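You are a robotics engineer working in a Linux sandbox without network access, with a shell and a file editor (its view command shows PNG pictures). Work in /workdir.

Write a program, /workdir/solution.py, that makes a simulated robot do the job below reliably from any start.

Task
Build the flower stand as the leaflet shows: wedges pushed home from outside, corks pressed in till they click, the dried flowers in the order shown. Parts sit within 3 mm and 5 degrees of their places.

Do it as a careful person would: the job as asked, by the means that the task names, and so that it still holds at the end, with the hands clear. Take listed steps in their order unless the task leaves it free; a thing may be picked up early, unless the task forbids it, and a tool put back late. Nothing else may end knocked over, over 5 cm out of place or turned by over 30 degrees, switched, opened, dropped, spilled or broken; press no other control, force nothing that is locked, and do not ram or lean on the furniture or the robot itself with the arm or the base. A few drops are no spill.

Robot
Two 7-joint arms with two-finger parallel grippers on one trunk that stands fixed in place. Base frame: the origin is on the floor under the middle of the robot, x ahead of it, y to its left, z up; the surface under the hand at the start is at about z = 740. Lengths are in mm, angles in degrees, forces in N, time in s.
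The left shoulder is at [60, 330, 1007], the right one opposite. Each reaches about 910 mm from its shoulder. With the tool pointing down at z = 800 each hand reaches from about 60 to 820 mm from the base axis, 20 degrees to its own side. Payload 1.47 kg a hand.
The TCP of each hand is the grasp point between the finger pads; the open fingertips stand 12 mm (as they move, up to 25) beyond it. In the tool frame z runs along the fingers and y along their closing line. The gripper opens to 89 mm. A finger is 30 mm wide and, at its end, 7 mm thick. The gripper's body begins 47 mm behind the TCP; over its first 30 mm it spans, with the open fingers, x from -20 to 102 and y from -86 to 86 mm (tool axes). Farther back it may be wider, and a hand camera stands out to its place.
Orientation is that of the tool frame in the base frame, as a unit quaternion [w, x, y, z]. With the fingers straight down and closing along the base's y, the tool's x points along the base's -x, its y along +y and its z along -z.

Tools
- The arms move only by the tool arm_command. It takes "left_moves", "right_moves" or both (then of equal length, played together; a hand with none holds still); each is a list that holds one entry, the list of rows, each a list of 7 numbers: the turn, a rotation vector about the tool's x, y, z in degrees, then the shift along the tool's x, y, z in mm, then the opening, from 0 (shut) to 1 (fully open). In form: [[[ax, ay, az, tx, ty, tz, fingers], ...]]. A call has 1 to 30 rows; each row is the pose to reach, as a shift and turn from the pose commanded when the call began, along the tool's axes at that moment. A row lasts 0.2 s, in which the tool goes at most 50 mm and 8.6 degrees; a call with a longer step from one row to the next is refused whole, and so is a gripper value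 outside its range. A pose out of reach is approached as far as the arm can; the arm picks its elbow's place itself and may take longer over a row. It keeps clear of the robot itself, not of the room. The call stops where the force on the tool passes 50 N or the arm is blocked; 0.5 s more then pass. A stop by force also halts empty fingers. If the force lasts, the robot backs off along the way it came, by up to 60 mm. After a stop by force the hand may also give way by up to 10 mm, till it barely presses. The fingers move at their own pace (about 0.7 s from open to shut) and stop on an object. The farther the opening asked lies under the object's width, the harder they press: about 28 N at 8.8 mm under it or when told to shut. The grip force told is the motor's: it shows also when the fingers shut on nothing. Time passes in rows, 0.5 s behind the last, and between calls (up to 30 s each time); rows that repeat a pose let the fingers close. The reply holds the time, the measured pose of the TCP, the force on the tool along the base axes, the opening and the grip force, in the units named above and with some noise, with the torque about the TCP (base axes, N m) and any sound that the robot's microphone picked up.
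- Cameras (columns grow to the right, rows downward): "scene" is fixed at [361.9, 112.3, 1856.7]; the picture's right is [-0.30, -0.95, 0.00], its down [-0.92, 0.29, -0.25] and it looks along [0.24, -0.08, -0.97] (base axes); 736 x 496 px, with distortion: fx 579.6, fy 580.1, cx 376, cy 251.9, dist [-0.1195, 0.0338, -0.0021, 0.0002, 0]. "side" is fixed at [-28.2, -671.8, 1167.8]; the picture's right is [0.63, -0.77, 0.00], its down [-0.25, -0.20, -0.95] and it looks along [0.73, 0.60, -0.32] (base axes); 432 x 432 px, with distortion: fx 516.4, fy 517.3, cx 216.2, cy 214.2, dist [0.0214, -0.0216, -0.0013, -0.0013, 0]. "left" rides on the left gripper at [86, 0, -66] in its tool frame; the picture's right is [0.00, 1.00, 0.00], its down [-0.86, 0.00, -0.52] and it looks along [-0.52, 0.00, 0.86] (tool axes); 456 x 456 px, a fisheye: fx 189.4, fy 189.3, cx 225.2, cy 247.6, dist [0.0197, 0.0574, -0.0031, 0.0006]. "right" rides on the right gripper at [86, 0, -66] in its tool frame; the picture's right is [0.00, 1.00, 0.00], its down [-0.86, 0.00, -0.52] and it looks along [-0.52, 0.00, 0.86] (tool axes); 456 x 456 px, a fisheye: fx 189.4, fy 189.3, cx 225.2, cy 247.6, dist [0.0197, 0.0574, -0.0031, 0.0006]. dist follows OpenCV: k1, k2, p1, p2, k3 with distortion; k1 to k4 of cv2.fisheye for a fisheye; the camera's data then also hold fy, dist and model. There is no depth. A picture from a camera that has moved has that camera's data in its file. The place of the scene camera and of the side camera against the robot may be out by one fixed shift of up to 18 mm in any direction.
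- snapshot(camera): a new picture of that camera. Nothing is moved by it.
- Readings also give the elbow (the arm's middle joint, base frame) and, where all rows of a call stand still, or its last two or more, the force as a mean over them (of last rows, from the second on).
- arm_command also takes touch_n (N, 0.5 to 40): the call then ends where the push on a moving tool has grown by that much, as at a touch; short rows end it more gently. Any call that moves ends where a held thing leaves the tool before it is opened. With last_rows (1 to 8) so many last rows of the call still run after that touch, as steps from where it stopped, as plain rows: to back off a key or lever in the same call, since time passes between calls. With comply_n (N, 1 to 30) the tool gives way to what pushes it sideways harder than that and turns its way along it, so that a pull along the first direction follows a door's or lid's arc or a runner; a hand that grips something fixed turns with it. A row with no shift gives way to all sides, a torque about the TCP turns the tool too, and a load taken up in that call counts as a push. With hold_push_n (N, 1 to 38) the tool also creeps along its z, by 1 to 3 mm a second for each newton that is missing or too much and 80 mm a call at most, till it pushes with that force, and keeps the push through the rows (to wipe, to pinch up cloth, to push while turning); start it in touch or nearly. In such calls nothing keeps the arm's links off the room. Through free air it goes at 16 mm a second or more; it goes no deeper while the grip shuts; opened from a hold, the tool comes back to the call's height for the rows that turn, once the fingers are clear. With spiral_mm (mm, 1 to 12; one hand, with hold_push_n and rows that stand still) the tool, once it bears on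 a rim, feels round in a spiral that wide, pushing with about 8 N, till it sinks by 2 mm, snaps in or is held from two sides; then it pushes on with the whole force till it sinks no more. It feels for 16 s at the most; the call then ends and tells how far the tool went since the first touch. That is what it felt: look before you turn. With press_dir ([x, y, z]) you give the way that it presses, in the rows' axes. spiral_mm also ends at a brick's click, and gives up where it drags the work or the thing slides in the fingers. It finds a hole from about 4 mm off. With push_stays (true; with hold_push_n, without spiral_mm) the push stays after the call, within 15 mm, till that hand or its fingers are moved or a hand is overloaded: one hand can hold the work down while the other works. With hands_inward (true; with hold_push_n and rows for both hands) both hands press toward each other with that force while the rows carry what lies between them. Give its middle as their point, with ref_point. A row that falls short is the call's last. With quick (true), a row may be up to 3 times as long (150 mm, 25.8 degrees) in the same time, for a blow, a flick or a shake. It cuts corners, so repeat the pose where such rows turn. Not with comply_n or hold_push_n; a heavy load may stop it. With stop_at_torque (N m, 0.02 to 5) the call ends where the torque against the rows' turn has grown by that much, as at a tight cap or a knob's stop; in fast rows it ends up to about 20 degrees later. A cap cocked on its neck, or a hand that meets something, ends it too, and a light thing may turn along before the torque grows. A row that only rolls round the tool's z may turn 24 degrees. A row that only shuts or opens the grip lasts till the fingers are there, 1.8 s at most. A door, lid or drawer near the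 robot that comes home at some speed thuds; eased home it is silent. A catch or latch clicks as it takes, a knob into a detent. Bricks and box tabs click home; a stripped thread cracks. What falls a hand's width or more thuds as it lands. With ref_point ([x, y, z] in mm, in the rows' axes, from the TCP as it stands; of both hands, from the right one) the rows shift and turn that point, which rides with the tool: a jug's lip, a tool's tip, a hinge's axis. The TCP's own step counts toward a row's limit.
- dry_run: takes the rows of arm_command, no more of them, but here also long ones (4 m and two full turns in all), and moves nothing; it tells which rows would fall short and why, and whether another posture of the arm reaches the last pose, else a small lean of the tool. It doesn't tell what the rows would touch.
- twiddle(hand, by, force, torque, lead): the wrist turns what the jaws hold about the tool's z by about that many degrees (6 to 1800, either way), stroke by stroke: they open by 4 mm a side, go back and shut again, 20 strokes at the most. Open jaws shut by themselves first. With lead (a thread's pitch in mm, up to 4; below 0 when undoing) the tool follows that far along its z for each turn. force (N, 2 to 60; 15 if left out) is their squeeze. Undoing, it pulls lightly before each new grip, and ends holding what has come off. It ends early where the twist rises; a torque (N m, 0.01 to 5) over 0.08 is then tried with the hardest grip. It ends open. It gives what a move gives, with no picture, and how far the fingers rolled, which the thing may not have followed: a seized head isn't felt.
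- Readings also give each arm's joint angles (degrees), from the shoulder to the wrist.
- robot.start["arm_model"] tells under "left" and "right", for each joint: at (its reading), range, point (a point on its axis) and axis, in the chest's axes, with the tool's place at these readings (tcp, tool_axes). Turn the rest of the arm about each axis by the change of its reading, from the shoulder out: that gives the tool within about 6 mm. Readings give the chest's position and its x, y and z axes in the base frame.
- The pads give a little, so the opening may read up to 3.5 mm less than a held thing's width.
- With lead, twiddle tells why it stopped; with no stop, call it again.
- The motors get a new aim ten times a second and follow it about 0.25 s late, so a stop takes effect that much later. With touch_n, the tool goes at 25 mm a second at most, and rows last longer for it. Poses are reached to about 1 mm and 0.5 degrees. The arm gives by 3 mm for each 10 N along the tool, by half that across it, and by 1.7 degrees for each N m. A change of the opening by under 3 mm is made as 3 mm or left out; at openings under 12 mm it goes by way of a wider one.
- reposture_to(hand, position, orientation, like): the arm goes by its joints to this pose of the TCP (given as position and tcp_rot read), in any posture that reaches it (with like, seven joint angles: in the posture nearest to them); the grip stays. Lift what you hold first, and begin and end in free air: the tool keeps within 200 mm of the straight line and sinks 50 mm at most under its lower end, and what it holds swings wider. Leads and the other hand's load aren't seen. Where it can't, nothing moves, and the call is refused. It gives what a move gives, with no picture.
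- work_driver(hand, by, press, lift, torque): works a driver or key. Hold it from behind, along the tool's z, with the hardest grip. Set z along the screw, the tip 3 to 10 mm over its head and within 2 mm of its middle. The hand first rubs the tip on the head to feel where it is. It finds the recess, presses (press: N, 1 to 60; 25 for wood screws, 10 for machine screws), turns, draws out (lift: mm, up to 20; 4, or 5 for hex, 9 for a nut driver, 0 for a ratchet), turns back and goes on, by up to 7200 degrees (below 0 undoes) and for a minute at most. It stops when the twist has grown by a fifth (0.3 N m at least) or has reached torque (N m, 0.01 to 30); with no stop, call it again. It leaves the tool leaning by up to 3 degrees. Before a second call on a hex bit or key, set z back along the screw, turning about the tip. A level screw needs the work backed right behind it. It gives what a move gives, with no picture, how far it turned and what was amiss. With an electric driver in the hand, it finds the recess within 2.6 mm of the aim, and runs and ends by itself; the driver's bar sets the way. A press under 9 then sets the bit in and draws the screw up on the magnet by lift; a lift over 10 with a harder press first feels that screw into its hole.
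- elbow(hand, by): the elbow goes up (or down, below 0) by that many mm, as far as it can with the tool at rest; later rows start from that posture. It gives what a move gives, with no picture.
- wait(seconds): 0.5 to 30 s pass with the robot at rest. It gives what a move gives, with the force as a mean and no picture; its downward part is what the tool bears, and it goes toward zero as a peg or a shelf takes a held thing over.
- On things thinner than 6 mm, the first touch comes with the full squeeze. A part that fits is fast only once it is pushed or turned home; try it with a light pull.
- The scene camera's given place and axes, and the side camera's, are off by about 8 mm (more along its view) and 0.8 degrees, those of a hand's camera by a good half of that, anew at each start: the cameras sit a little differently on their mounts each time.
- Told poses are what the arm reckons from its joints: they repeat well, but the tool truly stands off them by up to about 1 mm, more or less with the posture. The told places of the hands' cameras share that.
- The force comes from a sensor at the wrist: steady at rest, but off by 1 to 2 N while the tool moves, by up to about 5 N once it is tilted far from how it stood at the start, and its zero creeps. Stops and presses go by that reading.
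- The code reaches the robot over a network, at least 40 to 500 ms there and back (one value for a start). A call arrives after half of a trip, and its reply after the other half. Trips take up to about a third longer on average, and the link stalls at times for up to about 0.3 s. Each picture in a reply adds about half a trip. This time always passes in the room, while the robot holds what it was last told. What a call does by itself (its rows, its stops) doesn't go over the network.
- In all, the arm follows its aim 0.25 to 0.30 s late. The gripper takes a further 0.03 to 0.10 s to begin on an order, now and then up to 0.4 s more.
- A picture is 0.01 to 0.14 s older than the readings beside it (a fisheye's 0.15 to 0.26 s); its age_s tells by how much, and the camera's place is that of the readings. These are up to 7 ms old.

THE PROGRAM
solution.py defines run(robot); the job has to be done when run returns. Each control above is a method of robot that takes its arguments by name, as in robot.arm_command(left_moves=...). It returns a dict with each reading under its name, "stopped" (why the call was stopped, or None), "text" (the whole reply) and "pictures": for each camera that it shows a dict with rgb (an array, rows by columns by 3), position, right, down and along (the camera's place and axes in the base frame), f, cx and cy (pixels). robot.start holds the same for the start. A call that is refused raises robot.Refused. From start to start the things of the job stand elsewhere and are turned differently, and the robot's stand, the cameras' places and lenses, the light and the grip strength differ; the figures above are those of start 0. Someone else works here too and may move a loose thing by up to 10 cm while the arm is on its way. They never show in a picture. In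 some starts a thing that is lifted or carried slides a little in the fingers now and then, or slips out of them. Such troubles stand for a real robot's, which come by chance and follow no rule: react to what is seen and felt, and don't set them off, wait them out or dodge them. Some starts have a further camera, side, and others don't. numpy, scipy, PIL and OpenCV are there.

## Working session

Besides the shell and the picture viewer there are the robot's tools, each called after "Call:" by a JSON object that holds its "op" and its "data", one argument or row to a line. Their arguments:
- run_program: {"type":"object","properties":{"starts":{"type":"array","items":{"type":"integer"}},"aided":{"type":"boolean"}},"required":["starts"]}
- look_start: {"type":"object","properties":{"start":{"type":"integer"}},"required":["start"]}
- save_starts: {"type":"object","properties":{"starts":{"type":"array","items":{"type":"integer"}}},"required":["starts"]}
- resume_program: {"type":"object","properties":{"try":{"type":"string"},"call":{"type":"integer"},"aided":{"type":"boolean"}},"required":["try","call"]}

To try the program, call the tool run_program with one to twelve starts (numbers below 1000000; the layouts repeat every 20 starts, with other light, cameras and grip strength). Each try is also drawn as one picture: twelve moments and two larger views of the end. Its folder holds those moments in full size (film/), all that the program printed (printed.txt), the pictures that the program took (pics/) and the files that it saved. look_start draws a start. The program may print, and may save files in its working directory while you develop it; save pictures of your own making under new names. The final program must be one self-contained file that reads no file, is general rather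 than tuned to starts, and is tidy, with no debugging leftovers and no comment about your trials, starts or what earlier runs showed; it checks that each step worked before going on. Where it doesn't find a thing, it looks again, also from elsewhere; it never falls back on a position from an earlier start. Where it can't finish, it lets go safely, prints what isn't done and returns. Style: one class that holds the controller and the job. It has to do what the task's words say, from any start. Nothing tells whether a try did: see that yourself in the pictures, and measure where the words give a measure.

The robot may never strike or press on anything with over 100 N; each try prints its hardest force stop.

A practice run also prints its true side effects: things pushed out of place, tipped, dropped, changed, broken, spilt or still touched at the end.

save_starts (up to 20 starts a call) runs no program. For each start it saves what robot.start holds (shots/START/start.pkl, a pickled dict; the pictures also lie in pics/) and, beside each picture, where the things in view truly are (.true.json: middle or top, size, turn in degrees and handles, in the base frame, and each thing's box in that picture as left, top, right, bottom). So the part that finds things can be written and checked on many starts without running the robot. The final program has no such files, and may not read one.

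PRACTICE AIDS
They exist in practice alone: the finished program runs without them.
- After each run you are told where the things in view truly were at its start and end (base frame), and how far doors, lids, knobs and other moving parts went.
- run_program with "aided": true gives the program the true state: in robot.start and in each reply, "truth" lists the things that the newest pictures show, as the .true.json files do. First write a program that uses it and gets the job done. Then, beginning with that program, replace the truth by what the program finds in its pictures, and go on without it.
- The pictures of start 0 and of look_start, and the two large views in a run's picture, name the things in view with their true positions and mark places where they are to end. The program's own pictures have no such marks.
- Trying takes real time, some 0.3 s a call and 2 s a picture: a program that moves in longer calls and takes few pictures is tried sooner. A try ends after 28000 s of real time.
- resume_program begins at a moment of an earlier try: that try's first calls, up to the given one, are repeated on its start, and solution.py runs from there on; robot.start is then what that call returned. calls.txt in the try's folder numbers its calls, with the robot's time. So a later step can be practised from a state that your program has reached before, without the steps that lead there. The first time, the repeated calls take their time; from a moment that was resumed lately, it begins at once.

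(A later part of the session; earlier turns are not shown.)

View /workdir/tmp/a.png

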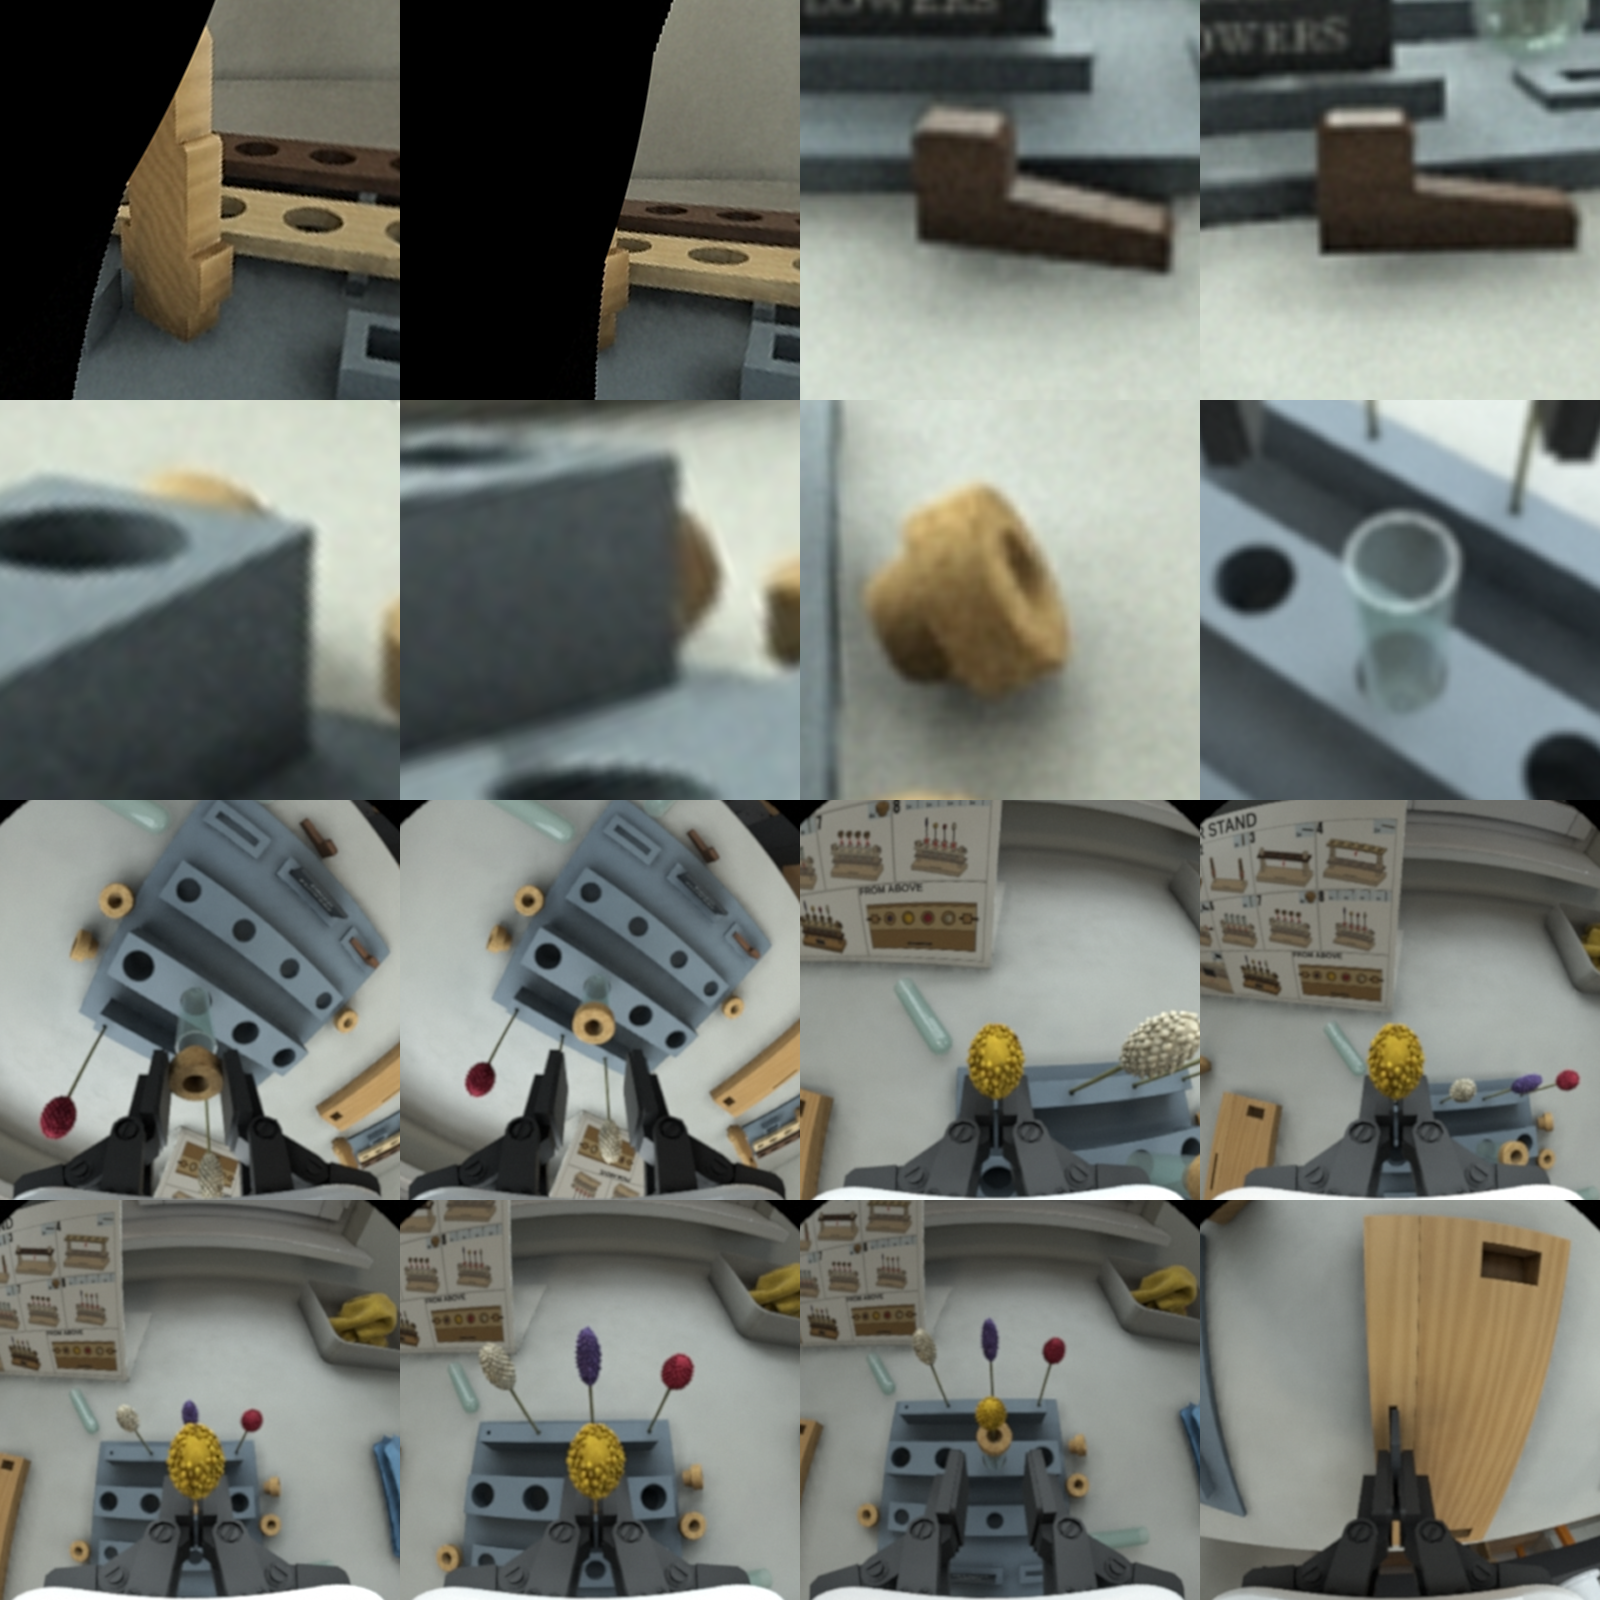

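```bash
cd /workdir; ls -la . src tmp runs | head -120; wc -l src/* *.py
```

```text
.:
total 96
drwxr-xr-x  8 agent agent  4096 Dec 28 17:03 .
drwxr-xr-x 22 root  root   4096 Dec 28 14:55 ..
-rw-r--r--  1 agent agent  2506 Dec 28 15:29 cam.py
-rw-r--r--  1 agent agent  1633 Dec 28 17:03 dev.py
-rw-r--r--  1 agent agent   559 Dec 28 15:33 exp_kin.py
-rw-r--r--  1 agent agent 10283 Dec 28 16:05 exp_phys.py
-rw-r--r--  1 agent agent  2964 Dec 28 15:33 exp_survey.py
-rw-r--r--  1 agent agent  1544 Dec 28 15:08 explore1.py
-rw-r--r--  1 agent agent   309 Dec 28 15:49 mkphys.py
-rw-r--r--  1 agent agent   820 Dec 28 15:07 mont.py
drwxr-xr-x  2 agent agent  4096 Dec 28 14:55 pics
drwxr-xr-x 28 agent agent  4096 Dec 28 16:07 runs
drwxr-xr-x 22 agent agent  4096 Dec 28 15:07 shots
-rw-r--r--  1 agent agent 16486 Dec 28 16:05 solution.py
drwxr-xr-x  2 agent agent  4096 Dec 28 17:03 src
drwxr-xr-x  3 agent agent  4096 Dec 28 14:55 start0
drwxr-xr-x  2 agent agent  4096 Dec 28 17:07 tmp
-rw-r--r--  1 agent agent  1242 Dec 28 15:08 truth.py

runs:
total 112
drwxr-xr-x 28 agent agent 4096 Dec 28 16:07 .
drwxr-xr-x  8 agent agent 4096 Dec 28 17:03 ..
drwxr-xr-x  4 agent agent 4096 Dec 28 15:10 002_start0
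drwxr-xr-x  4 agent agent 4096 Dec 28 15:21 003_start0
drwxr-xr-x  4 agent agent 4096 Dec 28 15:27 004_start0
drwxr-xr-x  4 agent agent 4096 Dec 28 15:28 004_start1
drwxr-xr-x  4 agent agent 4096 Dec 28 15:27 004_start2
drwxr-xr-x  4 agent agent 4096 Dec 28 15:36 005_start0
drwxr-xr-x  4 agent agent 4096 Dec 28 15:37 005_start1
drwxr-xr-x  4 agent agent 4096 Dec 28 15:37 005_start12
drwxr-xr-x  4 agent agent 4096 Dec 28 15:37 005_start14
drwxr-xr-x  4 agent agent 4096 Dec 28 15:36 005_start15
drwxr-xr-x  4 agent agent 4096 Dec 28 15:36 005_start16
drwxr-xr-x  4 agent agent 4096 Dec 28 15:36 005_start17
drwxr-xr-x  4 agent agent 4096 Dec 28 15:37 005_start18
drwxr-xr-x  4 agent agent 4096 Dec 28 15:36 005_start3
drwxr-xr-x  4 agent agent 4096 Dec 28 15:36 005_start5
drwxr-xr-x  4 agent agent 4096 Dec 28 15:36 005_start7
drwxr-xr-x  4 agent agent 4096 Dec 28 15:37 005_start9
drwxr-xr-x  4 agent agent 4096 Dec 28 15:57 006_start0
drwxr-xr-x  4 agent agent 4096 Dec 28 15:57 006_start20
drwxr-xr-x  4 agent agent 4096 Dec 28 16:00 006_start40
drwxr-xr-x  4 agent agent 4096 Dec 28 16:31 007_start0
drwxr-xr-x  4 agent agent 4096 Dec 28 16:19 007_start100
drwxr-xr-x  4 agent agent 4096 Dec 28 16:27 007_start20
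drwxr-xr-x  4 agent agent 4096 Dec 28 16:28 007_start40
drwxr-xr-x  4 agent agent 4096 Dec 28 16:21 007_start60
drwxr-xr-x  4 agent agent 4096 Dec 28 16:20 007_start80

src:
total 40
drwxr-xr-x 2 agent agent 4096 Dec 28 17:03 .
drwxr-xr-x 8 agent agent 4096 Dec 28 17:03 ..
-rw-r--r-- 1 agent agent 1677 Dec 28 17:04 00_head.py
-rw-r--r-- 1 agent agent 4458 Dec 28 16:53 10_build.py
-rw-r--r-- 1 agent agent 1081 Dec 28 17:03 15_free.py
-rw-r--r-- 1 agent agent 3735 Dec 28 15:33 30_arm.py
-rw-r--r-- 1 agent agent 8439 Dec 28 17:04 40_see.py

tmp:
total 310520
drwxr-xr-x 2 agent agent      4096 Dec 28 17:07 .
drwxr-xr-x 8 agent agent      4096 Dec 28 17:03 ..
-rw-r--r-- 1 agent agent   2601031 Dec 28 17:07 a.png
-rw-r--r-- 1 agent agent 307086302 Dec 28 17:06 acc.pkl
-rw-r--r-- 1 agent agent   2308850 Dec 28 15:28 b.png
-rw-r--r-- 1 agent agent   5828825 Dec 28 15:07 c.png
-rw-r--r-- 1 agent agent     15884 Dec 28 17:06 devmod.py
-rw-r--r-- 1 agent agent      3136 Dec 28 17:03 geo.py
-rw-r--r-- 1 agent agent      2313 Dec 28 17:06 geo2.py
-rw-r--r-- 1 agent agent      1234 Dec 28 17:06 geo3.py
-rw-r--r-- 1 agent agent      5927 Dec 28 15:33 kin.py
-rw-r--r-- 1 agent agent     10203 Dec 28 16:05 log.txt
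-rw-r--r-- 1 agent agent      1630 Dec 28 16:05 mockphys.py
-rw-r--r-- 1 agent agent      1224 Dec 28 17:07 p.pkl
-rw-r--r-- 1 agent agent     41265 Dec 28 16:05 shots.pkl
-rw-r--r-- 1 agent agent       799 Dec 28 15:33 t.py
-rw-r--r-- 1 agent agent       282 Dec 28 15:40 v1.py
-rw-r--r-- 1 agent agent       605 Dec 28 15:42 v2.py
-rw-r--r-- 1 agent agent       519 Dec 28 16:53 v3.py
-rw-r--r-- 1 agent agent       552 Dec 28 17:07 v4.py
   70 src/00_head.py
  100 src/10_build.py
   23 src/15_free.py
   66 src/30_arm.py
  137 src/40_see.py
   45 cam.py
   22 dev.py
   10 exp_kin.py
  152 exp_phys.py
   49 exp_survey.py
   30 explore1.py
    5 mkphys.py
   18 mont.py
  302 solution.py
   24 truth.py
 1053 total
```

```bash
cd /workdir; cat src/00_head.py src/10_build.py src/15_free.py
```

```text
"""Builds the flower stand of the leaflet with a two-armed robot.

Lengths are in mm, angles in degrees and forces in N. A pose is a 4x4 matrix in the base frame.
"""
from functools import lru_cache
from types import SimpleNamespace as Record

import cv2
import numpy as np
from numpy.linalg import inv as inverse
from scipy import ndimage
from scipy.spatial.transform import Rotation

HANDS = ('left', 'right')
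X, Y, Z = np.eye(3)


# ---------------------------------------------------------------- geometry

def pose(position=(0, 0, 0), axes=np.eye(3)):
    result = np.eye(4)
    result[:3, :3], result[:3, 3] = axes, position
    return result


def shift(x=0.0, y=0.0, z=0.0):
    return pose((x, y, z))


def turn(axis, degrees):
    return pose(axes=cv2.Rodrigues(np.radians(degrees) * np.asarray(axis, float))[0])


def carry(a, points):
    return np.asarray(points) @ a[:3, :3].T + a[:3, 3]


def moved(a, by):
    return pose(a[:3, 3] + by, a[:3, :3])


def dot(a, b):
    return np.einsum('...i,...i->...', a, b)


def norm(v):
    return np.sqrt(dot(v, v))


def unit(v):
    return v / (norm(v)[..., None] + 1e-12)


def turn_between(a, b):
    """The rotation vector, in a's axes, that turns pose a into pose b."""
    return Rotation.from_matrix(a[:3, :3].T @ b[:3, :3]).as_rotvec(degrees=True)


def blend(a, b, share):
    return moved(a @ turn(turn_between(a, b), share), share * (b - a)[:3, 3])


def heading(v):
    return np.degrees(np.arctan2(v[1], v[0]))


def tool_pose(position, yaw, lean=0.0):
    """Fingers down, the camera looking toward yaw; a lean swings the fingers that way."""
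    return moved(turn(Z, yaw) @ turn(Y, 180 - lean), position)


# ---------------------------------------------------------------- shapes

def oblong(size_x, size_y, z, x=0.0, y=0.0):
    return np.array([[x + i * size_x / 2, y + j * size_y / 2, z]
                     for i, j in ((-1, -1), (1, -1), (1, 1), (-1, 1))])


def circle(radius, z, x=0.0, y=0.0):
    angles = np.linspace(0, 2 * np.pi, 24, endpoint=False)
    return np.c_[x + radius * np.cos(angles), y + radius * np.sin(angles), np.full(24, z)]


def skin(rings):
    """The outer edges of the surface through the rings, each with the two faces that meet there.

    A row holds the start, the end, the faces' normals and the faces' middles.
    """
    a = np.array(rings, float)
    b = np.roll(a, -1, 1)
    normals = unit(np.cross(b[1:] - a[:-1], a[1:] - b[:-1]))
    middles = (a[1:] + b[1:] + a[:-1] + b[:-1]) / 4
    around = np.stack([a[1:-1], b[1:-1], normals[:-1], normals[1:], middles[:-1], middles[1:]], 2)
    along = np.stack([a[:-1], a[1:], np.roll(normals, 1, 1), normals, np.roll(middles, 1, 1), middles], 2)
    edges = np.concatenate([around.reshape(-1, 6, 3), along.reshape(-1, 6, 3)])
    return edges[dot(edges[:, 5] - edges[:, 4], edges[:, 2]) < -1e-3]


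def scaled(ring, factor):
    return ring.mean(0) + factor * (ring - ring.mean(0))


def body(*rings):
    return skin([scaled(rings[0], 0.01), *rings, scaled(rings[-1], 0.01)])


def hole(ring, inward=-Z):
    rim = skin([scaled(ring, 1.8), ring, ring + 10 * inward])
    return rim[np.abs(rim[:, 2] @ inward) > 0.9]


def block(size_x, size_y, bottom, top, x=0.0, y=0.0, round_off=False):
    """A box or an upright cylinder: its middle, its half sizes, and whether it is round."""
    return [x, y, (bottom + top) / 2, size_x / 2, size_y / 2, (top - bottom) / 2, round_off]


def rod(width, bottom, top):
    return block(width, width, bottom, top, round_off=True)


def block_body(solid):
    x, y, z, half_x, half_y, half_z, _ = solid
    return body(*[oblong(2 * half_x, 2 * half_y, z + side * half_z, x, y) for side in (-1, 1)])


def surface(solids, spacing):
    """Points all over the faces of the blocks."""
    clouds = []
    for solid in np.array(solids, float):
        half = solid[3:6]
        ticks = [np.linspace(-1, 1, int(np.ceil(2 * size / spacing)) + 1) for size in half]
        for k in range(3):
            face = np.stack(np.meshgrid(*ticks[:k], [-1, 1], *ticks[k + 1:]), -1).reshape(-1, 3)
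            if solid[6]:
                face[:, :2] /= np.maximum(1, norm(face[:, :2]))[:, None]
            clouds.append(solid[:3] + face * half)
    return np.concatenate(clouds)


def shape(colour, edges, solids, spacing, **more):
    """A thing's model: sample points on its edges for fitting, and blocks for hiding and touching."""
    edges = np.concatenate(edges)
    counts = np.maximum(1, np.round(norm(edges[:, 1] - edges[:, 0]) / spacing)).astype(int)
    shares = np.concatenate([(np.arange(count) + 0.5) / count for count in counts])[:, None]
    edges = np.repeat(edges, counts, 0)
    tangents = unit(edges[:, 1] - edges[:, 0])
    solids = np.array(solids, float)
    cloud = surface(solids, 2.0)
    middle = (cloud.min(0) + cloud.max(0)) / 2
    return Record(colour=colour, points=edges[:, 0] + shares * (edges[:, 1] - edges[:, 0]), tangents=tangents,
                  normals=edges[:, 2:4], widths=2 * norm(np.cross(edges[:, 4:] - edges[:, :1], tangents[:, None])),
                  smooth=dot(edges[:, 2], edges[:, 3]) > 0.85, solids=solids, cloud=cloud, middle=middle,
                  radius=norm(cloud - middle).max(), **more)


def first_hit(solids, origin, rays, margin):
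    """How far each ray goes before it meets one of the blocks, grown by margin."""
    start = origin - solids[:, None, :3]
    half = np.maximum(solids[:, None, 3:6] + margin, 0.1)
    rays = np.where(np.abs(rays) < 1e-6, 1e-6, rays)
    middle, span = -start / rays, half / np.abs(rays)
    enter, leave = (middle - span).max(-1), (middle + span).min(-1)
    rods = solids[:, 6] > 0
    if rods.any():
        flat = dot(rays[:, :2], rays[:, :2])
        nearest = -dot(start[rods, :, :2], rays[:, :2]) / flat
        room = nearest ** 2 + (half[rods, :, 0] ** 2 - dot(start[rods, :, :2], start[rods, :, :2])) / flat
        chord = np.sqrt(np.maximum(room, 0))
        enter[rods], leave[rods] = np.maximum(enter[rods], nearest - chord), np.minimum(leave[rods], nearest + chord)
    return np.where((enter < leave) & (enter > 0), enter, np.inf).min(0)


def freedom(members, frame, shifts, turns):
    """A way for things or views to move together in a fit, with the spread to expect along the frame's axes."""
    return Record(members=members, frame=frame, motion=pose(), spread=np.r_[shifts * np.ones(3), turns * np.ones(3)])


def fingertip(opening):
    """How far the fingertips stand beyond the TCP at this opening."""
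    return np.sqrt(55 ** 2 - (opening / 2 - 9) ** 2) - 30


@lru_cache(maxsize=None)
def gripper_shape(opening):
    tip, half = fingertip(opening), opening / 2
    solids = [block(64, 106, -150, -47, x=7), block(34, 34, -80, -44, x=94), block(30, 44, -128, -82, x=-47)]
    for side in (-1, 1):
        solids += [block(32, 7, tip - 42, tip, y=side * (half + 3.5)),
                   block(16, 7, tip - 42, tip - 6, y=side * (half + 10.5)),
                   block(32, 22, tip - 54, tip - 36, y=side * (half + 12)),
                   block(32, 38, -50, tip - 52, y=side * (half + 19))]
    solids = np.array(solids, float)
    return Record(solids=solids, middle=np.array([15.0, 0, -60]), radius=125.0)
```

```bash
cd /workdir; cat src/30_arm.py src/40_see.py; cat dev.py truth.py
```

```text
    # ------------------------------------------------------------ kinematics

    def read_arm(self, hand):
        start = self.robot.start
        model = start['arm_model'][hand]
        chest = pose(start['chest position'], np.array(start['chest axes']).T)
        axes = unit(np.array(model['axis']) @ chest[:3, :3].T)
        return Record(at=np.array(model['at']), range=np.array(model['range']), axes=axes,
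                      skew=np.cross(np.eye(3), axes[:, None]), points=carry(chest, model['point']),
                      tool=self.tool(hand))

    def forward(self, hand, joints):
        """Tool axes, TCP, joint axes and joint points for each row of joint angles."""
        arm = self.arms[hand]
        change = np.radians(joints - arm.at)[..., None, None]
        turns = np.eye(3) + np.sin(change) * arm.skew + (1 - np.cos(change)) * (arm.skew @ arm.skew)
        frame, offset = np.tile(np.eye(3), (len(joints), 1, 1)), np.zeros((len(joints), 3))
        axes, points = [], []
        for k in range(7):
            axes.append(frame @ arm.axes[k])
            points.append(frame @ arm.points[k] + offset)
            frame = frame @ turns[:, k]
            offset = points[k] - frame @ arm.points[k]
        return (frame @ arm.tool[:3, :3], frame @ arm.tool[:3, 3] + offset,
                np.stack(axes, 1), np.stack(points, 1))

    @staticmethod
    def strain(joints):
        """How awkward postures are, and the slope of that by joint."""
        beyond = joints - np.clip(joints, EASY_JOINTS[0], EASY_JOINTS[1])
        return ((joints ** 2) @ JOINT_WEIGHTS + (beyond ** 2).sum(-1) / 200,
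                2 * joints * JOINT_WEIGHTS + beyond / 100)

    def upright_posture(self, hand, poses):
        """A first guess at the joints: elbow up, arm in one plane, the last joint turned to suit."""
        arm = self.arms[hand]
        wrist = poses[:, :3, 3] - 240 * poses[:, :3, 2] - arm.points[0]
        joints = np.tile([0.0, 20, 0, 95, 0, 70, 0], (len(poses), 1))
        joints[:, 0] = heading(wrist.T) * arm.axes[0, 2]
        frame, _, axes, _ = self.forward(hand, joints)
        rest = frame.transpose(0, 2, 1) @ poses[:, :3, :3]
        roll = np.degrees(np.arctan2(rest[:, 1, 0] - rest[:, 0, 1], rest[:, 0, 0] + rest[:, 1, 1]))
        joints[:, 6] = roll * np.sum(axes[:, 6] * frame[:, :, 2], -1)
        return joints

    def postures(self, hand, poses, like=None):
        """Joint angles for each pose, and their strain: infinite where the pose is out of reach."""
        poses = np.asarray(poses)
        joints = self.upright_posture(hand, poses) if like is None else np.zeros((len(poses), 7)) + like
        for step in range(22):
            frame, tcp, axes, points = self.forward(hand, joints)
            twist = Rotation.from_matrix(poses[:, :3, :3] @ frame.transpose(0, 2, 1)).as_rotvec()
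            error = np.concatenate([(poses[:, :3, 3] - tcp) / 300, twist], 1)
            columns = np.concatenate([np.cross(axes, tcp[:, None] - points) / 300, axes], 2)
            rows = columns.transpose(0, 2, 1)
            drift = np.zeros_like(joints)
            if like is None and step < 16:
                drift = np.clip(-self.strain(joints)[1], -0.25, 0.25)
            wanted = error[..., None] - rows @ drift[..., None]
            change = drift + (columns @ np.linalg.solve(rows @ columns + 4e-4 * np.eye(6), wanted))[..., 0]
            change /= np.maximum(1, np.abs(change).max(1, keepdims=True) / 0.45)
            joints = np.clip(joints + np.degrees(change), JOINT_LIMITS[0], JOINT_LIMITS[1])
            if like is not None and norm(error).max() < 1e-3:
                break
        return joints, np.where(norm(error) < 4e-3, self.strain(joints)[0], np.inf)


    # ------------------------------------------------------------ cameras

    def take_view(self, hand, picture):
        left, _, right = np.linalg.svd(np.c_[picture['right'], picture['down'], picture['along']])
        told = pose(picture['position'], left @ right)
        rgb = cv2.GaussianBlur(picture['rgb'].astype(np.float32), (0, 0), 0.6)
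        gripper = Record(pose=self.tool(hand), shape=gripper_shape(round(self.state[hand + '_grip_width'])))
        return Record(hand=hand, told=told, pose=told @ self.mounts[hand], lens=picture, rgb=rgb, gripper=gripper,
                      shades=cv2.transform(rgb, SHADES) / np.percentile(rgb[60:280, 80:-80], 80), colours=None)

    @staticmethod
    def project(view, points):
        lens, local = view.lens, (points - view.pose[:3, 3]) @ view.pose[:3, :3]
        off_axis = np.hypot(local[..., 0], local[..., 1]) + 1e-9
        angle = np.minimum(np.arctan2(off_axis, local[..., 2]), 1.5)
        scale = angle * np.polyval([*lens['dist'][::-1], 1], angle * angle) / off_axis
        return np.stack([lens['f'] * scale * local[..., 0] + lens['cx'],
                         lens['fy'] * scale * local[..., 1] + lens['cy']], -1).astype(np.float32)

    @staticmethod
    def in_picture(view, pixels):
        size = np.array(view.rgb.shape[1::-1])
        return ((norm(pixels - (view.lens['cx'], view.lens['cy'])) < 0.5 * size[0])
                & (pixels > 5).all(-1) & (pixels < size - 6).all(-1))

    @staticmethod
    def depth(eye, rays, things, margin):
        """How far each ray from the eye goes before it meets one of the things."""
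        result = np.full(len(rays), np.inf)
        for thing in things:
            toward = carry(thing.pose, thing.shape.middle) - eye
            along = rays @ toward
            near = (dot(toward, toward) - along * np.abs(along) < (thing.shape.radius + 4) ** 2) | (
                norm(toward) < thing.shape.radius + 4)
            if near.any():
                result[near] = np.minimum(result[near], first_hit(
                    thing.shape.solids, carry(inverse(thing.pose), eye), rays[near] @ thing.pose[:3, :3], margin))
        return result

    # ------------------------------------------------------------ fitting models to pictures

    def visible_edges(self, view, thing, others):
        """The edge samples of the thing that the view should show, and how far each can be trusted."""
        model, eye = thing.shape, view.pose[:3, 3]
        rays = model.points - carry(inverse(thing.pose), eye)
        distance = norm(rays)
        rays = rays / distance[:, None]
        facing = -dot(model.normals, rays[:, None])
        wide = model.widths * facing * (view.lens['f'] / distance)[:, None]
        outline = (facing[:, 0] > 0) != (facing[:, 1] > 0)
        crease = ~model.smooth & (facing > 0).all(1)
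        chosen = np.flatnonzero((outline | crease) & (np.abs(dot(rays, model.tangents)) < 0.95))
        chosen = chosen[self.in_picture(view, self.project(view, carry(thing.pose, model.points[chosen])))]
        world = rays[chosen] @ thing.pose[:3, :3].T
        free = np.minimum(self.depth(eye, world, [thing, *others], -0.7), self.depth(eye, world, [view.gripper], 2.0))
        chosen = chosen[free > distance[chosen]]
        narrow = ~model.smooth & (np.where(outline, wide.max(1), wide.min(1)) < 3.5)
        trust = np.where(narrow, np.where(outline, 0.4, 0.15), 1.0)
        return Record(view=view, thing=thing, chosen=chosen, outline=outline[chosen], trust=trust[chosen])

    def measure_edges(self, edges, reach, by_colour):
        """Finds how many pixels each edge sample lies from the edge in the picture, and how clear that is."""
        view, model, place = edges.view, edges.thing.shape, edges.thing.pose
        points, tangents = carry(place, model.points[edges.chosen]), model.tangents[edges.chosen] @ place[:3, :3].T
        rays = points - view.pose[:3, 3]
        across = unit(np.cross(rays, tangents))
        across *= np.sign(dot(across, model.normals[edges.chosen].sum(1) @ place[:3, :3].T))[:, None]
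        pixel = norm(rays)[:, None] / view.lens['f']
        at = self.project(view, points)
        step = self.project(view, points + pixel * across) - at
        aside = 1.3 * unit(self.project(view, points + pixel * tangents) - at)
        offsets = np.arange(-reach - 1.5, reach + 1.6, 0.5, dtype=np.float32)
        line = at[:, None] + offsets[:, None] * step[:, None]
        picture = self.colour_map(view, model.colour) if by_colour else view.shades
        strips = [cv2.remap(picture, line + side * aside[:, None], None, cv2.INTER_LINEAR) for side in (-1, 0, 1)]
        profile = sum(strips) / 3
        if by_colour:
            slope = np.maximum(profile[:, :-4] - profile[:, 4:], 0) * edges.outline[:, None] * 0.3
        else:
            slope = norm(profile[:, 4:] - profile[:, :-4])
        peaks = (slope[:, 1:-1] >= slope[:, :-2]) & (slope[:, 1:-1] > slope[:, 2:])
        best = 1 + np.argmax(peaks * np.sqrt(slope[:, 1:-1]) * np.exp(-(offsets[3:-3] / reach) ** 2), 1)
        rows = np.arange(len(best))
        before, top, after = (slope[rows, best + k] for k in (-1, 0, 1))
        edges.offset = offsets[best + 2] + 0.25 * np.clip((after - before) / (2 * top - before - after + 1e-6), -1, 1)
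        slant = 0 if by_colour else norm((strips[2] - strips[0])[rows, best + 2])
        edges.clear = peaks[rows, best - 1] * top ** 2 / (top ** 2 + 2 * slant ** 2 + 0.05 ** 2)
        edges.points, edges.across = points, across / pixel

    def fit(self, things, views, freedoms, stages, others=()):
        """Moves things and cameras, as far as the freedoms let them, till the models' edges lie on the pictures'.

        Returns the edge samples as last measured.
        """
        spread = np.concatenate([freedom.spread for freedom in freedoms])
        total, samples = np.zeros(len(spread)), []
        for number, (reach, by_colour) in enumerate(stages):
            if number % 2 == 0:
                samples = [self.visible_edges(view, thing, [other for other in (*things, *others) if other is not thing])
                           for view in views for thing in things]
                samples = [edges for edges in samples if len(edges.chosen)]
            if not samples:
                break
            for edges in samples:
                self.measure_edges(edges, reach, by_colour)
            slopes = np.concatenate([np.concatenate([self.edge_slopes(edges, freedom) for freedom in freedoms], 1)
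                                     for edges in samples])
            offsets = np.concatenate([edges.offset for edges in samples])
            weights = np.concatenate([edges.clear * edges.trust for edges in samples])
            change = np.zeros(len(spread))
            for scale in (reach, reach / 2, reach / 3, reach / 3):
                weighted = slopes.T * (weights / (1 + ((offsets - slopes @ change) / scale) ** 2) ** 2)
                change = np.linalg.solve(weighted @ slopes + np.diag(spread ** -2.0),
                                         weighted @ offsets - total / spread ** 2)
            total += change
            for edges, moves in zip(samples, np.split(slopes @ change, np.cumsum([len(e.chosen) for e in samples]))):
                edges.offset -= moves
            for freedom, twist in zip(freedoms, change.reshape(-1, 6)):
                motion = pose(twist[:3]) @ turn(twist[3:], 1)
                freedom.motion = freedom.motion @ motion
                for member in freedom.members:
                    frame = member.pose if freedom.frame is None else freedom.frame
                    member.pose = frame @ motion @ inverse(frame) @ member.pose
                if freedom.frame is not None:
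                    freedom.frame = moved(freedom.frame, freedom.frame[:3, :3] @ twist[:3])
        return samples

    @staticmethod
    def edge_slopes(edges, freedom):
        """How many pixels the edge samples move for each mm and degree of a freedom."""
        for member, sign in ((edges.thing, 1), (edges.view, -1)):
            if any(member is other for other in freedom.members):
                frame = member.pose if freedom.frame is None else freedom.frame
                across = sign * edges.across @ frame[:3, :3]
                return np.c_[across, np.radians(np.cross(carry(inverse(frame), edges.points), across))]
        return np.zeros((len(edges.chosen), 6))
import sys,pickle,time,glob,types,numpy as np,cv2
sys.path.insert(0,'/workdir')
from cam import tile,grid
def load(mods,meths,extra=''):
    src=''.join(open(f'/workdir/src/{m}.py').read() for m in mods)+extra+'\nclass D:\n    def tool(self,hand):\n        return pose(self.state[hand+"_position"],Rotation.from_quat(self.state[hand+"_tcp_rot"],scalar_first=True).as_matrix())\n'+''.join(open(f'/workdir/src/{m}.py').read() for m in meths)
    open('/workdir/tmp/devmod.py','w').write(src); sys.path.insert(0,'/workdir/tmp'); import devmod; return devmod
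def ortho(d,v,T,z,w,h,res):
    gx=(np.arange(int(w/res))+.5)*res-w/2; gy=h/2-(np.arange(int(h/res))+.5)*res
    P=T[:3,3]+gx[None,:,None]*T[:3,0]+gy[:,None,None]*T[:3,1]+z*T[:3,2]
    return cv2.remap(v.lens['rgb'],d.project(v,P),None,cv2.INTER_CUBIC)[...,::-1].copy()
def overlay(d,v,samples,scale=2,crop=None,size=None):
    im=v.lens['rgb'][...,::-1]; o=np.zeros(2)
    if crop is not None:
        c,r=crop; o=np.array(c)-r; scale=size/(2*r)
        M=np.array([[scale,0,-o[0]*scale],[0,scale,-o[1]*scale]]); im=cv2.warpAffine(im,M,(size,size),flags=cv2.INTER_CUBIC)
    else: im=cv2.warpAffine(im,np.array([[scale,0,0],[0,scale,0]],float),(int(456*scale),)*2,flags=cv2.INTER_CUBIC)
    for e in samples:
        if e.view is v:
            T=e.thing.pose; uv=(d.project(v,e.thing.shape.points[e.chosen]@T[:3,:3].T+T[:3,3])-o)*scale
            ok=(abs(e.offset)<0.8)&(e.clear>.3) if hasattr(e,'offset') else np.ones(len(uv),bool)
            for p,g in zip(uv,ok): cv2.circle(im,(int(p[0]*16),int(p[1]*16)),12,(0,255,0) if g else (0,0,255),-1,cv2.LINE_AA,4)
    return im
import json,glob,pickle
def things(s):
    out=[]
    for f in sorted(glob.glob(f'shots/{s}/pics/*.true.json')):
        for t in json.load(open(f))['things']:
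            if not any(o['name']==t['name'] and o['centre']==t['centre'] for o in out): out.append(t)
    return sorted(out,key=lambda t:t['name'])
if __name__=='__main__':
    import collections
    by=collections.defaultdict(list)
    for s in range(20):
        for t in things(s): by[t['name']].append((s,t))
    for n in by:
        print('==',n,by[n][0][1]['size'], len(by[n]))
        if 'stem' in n and 'lav' not in n: continue
        if n=='dark rail': continue
        last=None; line=''
        for s,t in by[n]:
            if s!=last: line+=('\n' if n in('wedge','glass tube','stepped post') or s%3==0 else ' | ')+f'{s}:'; last=s
            c=t['centre']; line+=f" ({c[0]:.0f},{c[1]:.0f},{c[2]:.0f} y{t['yaw']:.0f} t{t['tilt']})"
        print(line)
    for s in range(20):
        d=pickle.load(open(f'shots/{s}/start.pkl','rb'))
        print(s,list(d['pictures']),d['left_position'],d['right_position'],d['chest position'], round(d['pictures']['left']['f']),round(d['pictures']['right']['f']),d['pictures']['left']['rgb'].shape[:2],d['pictures']['left']['model'])
```

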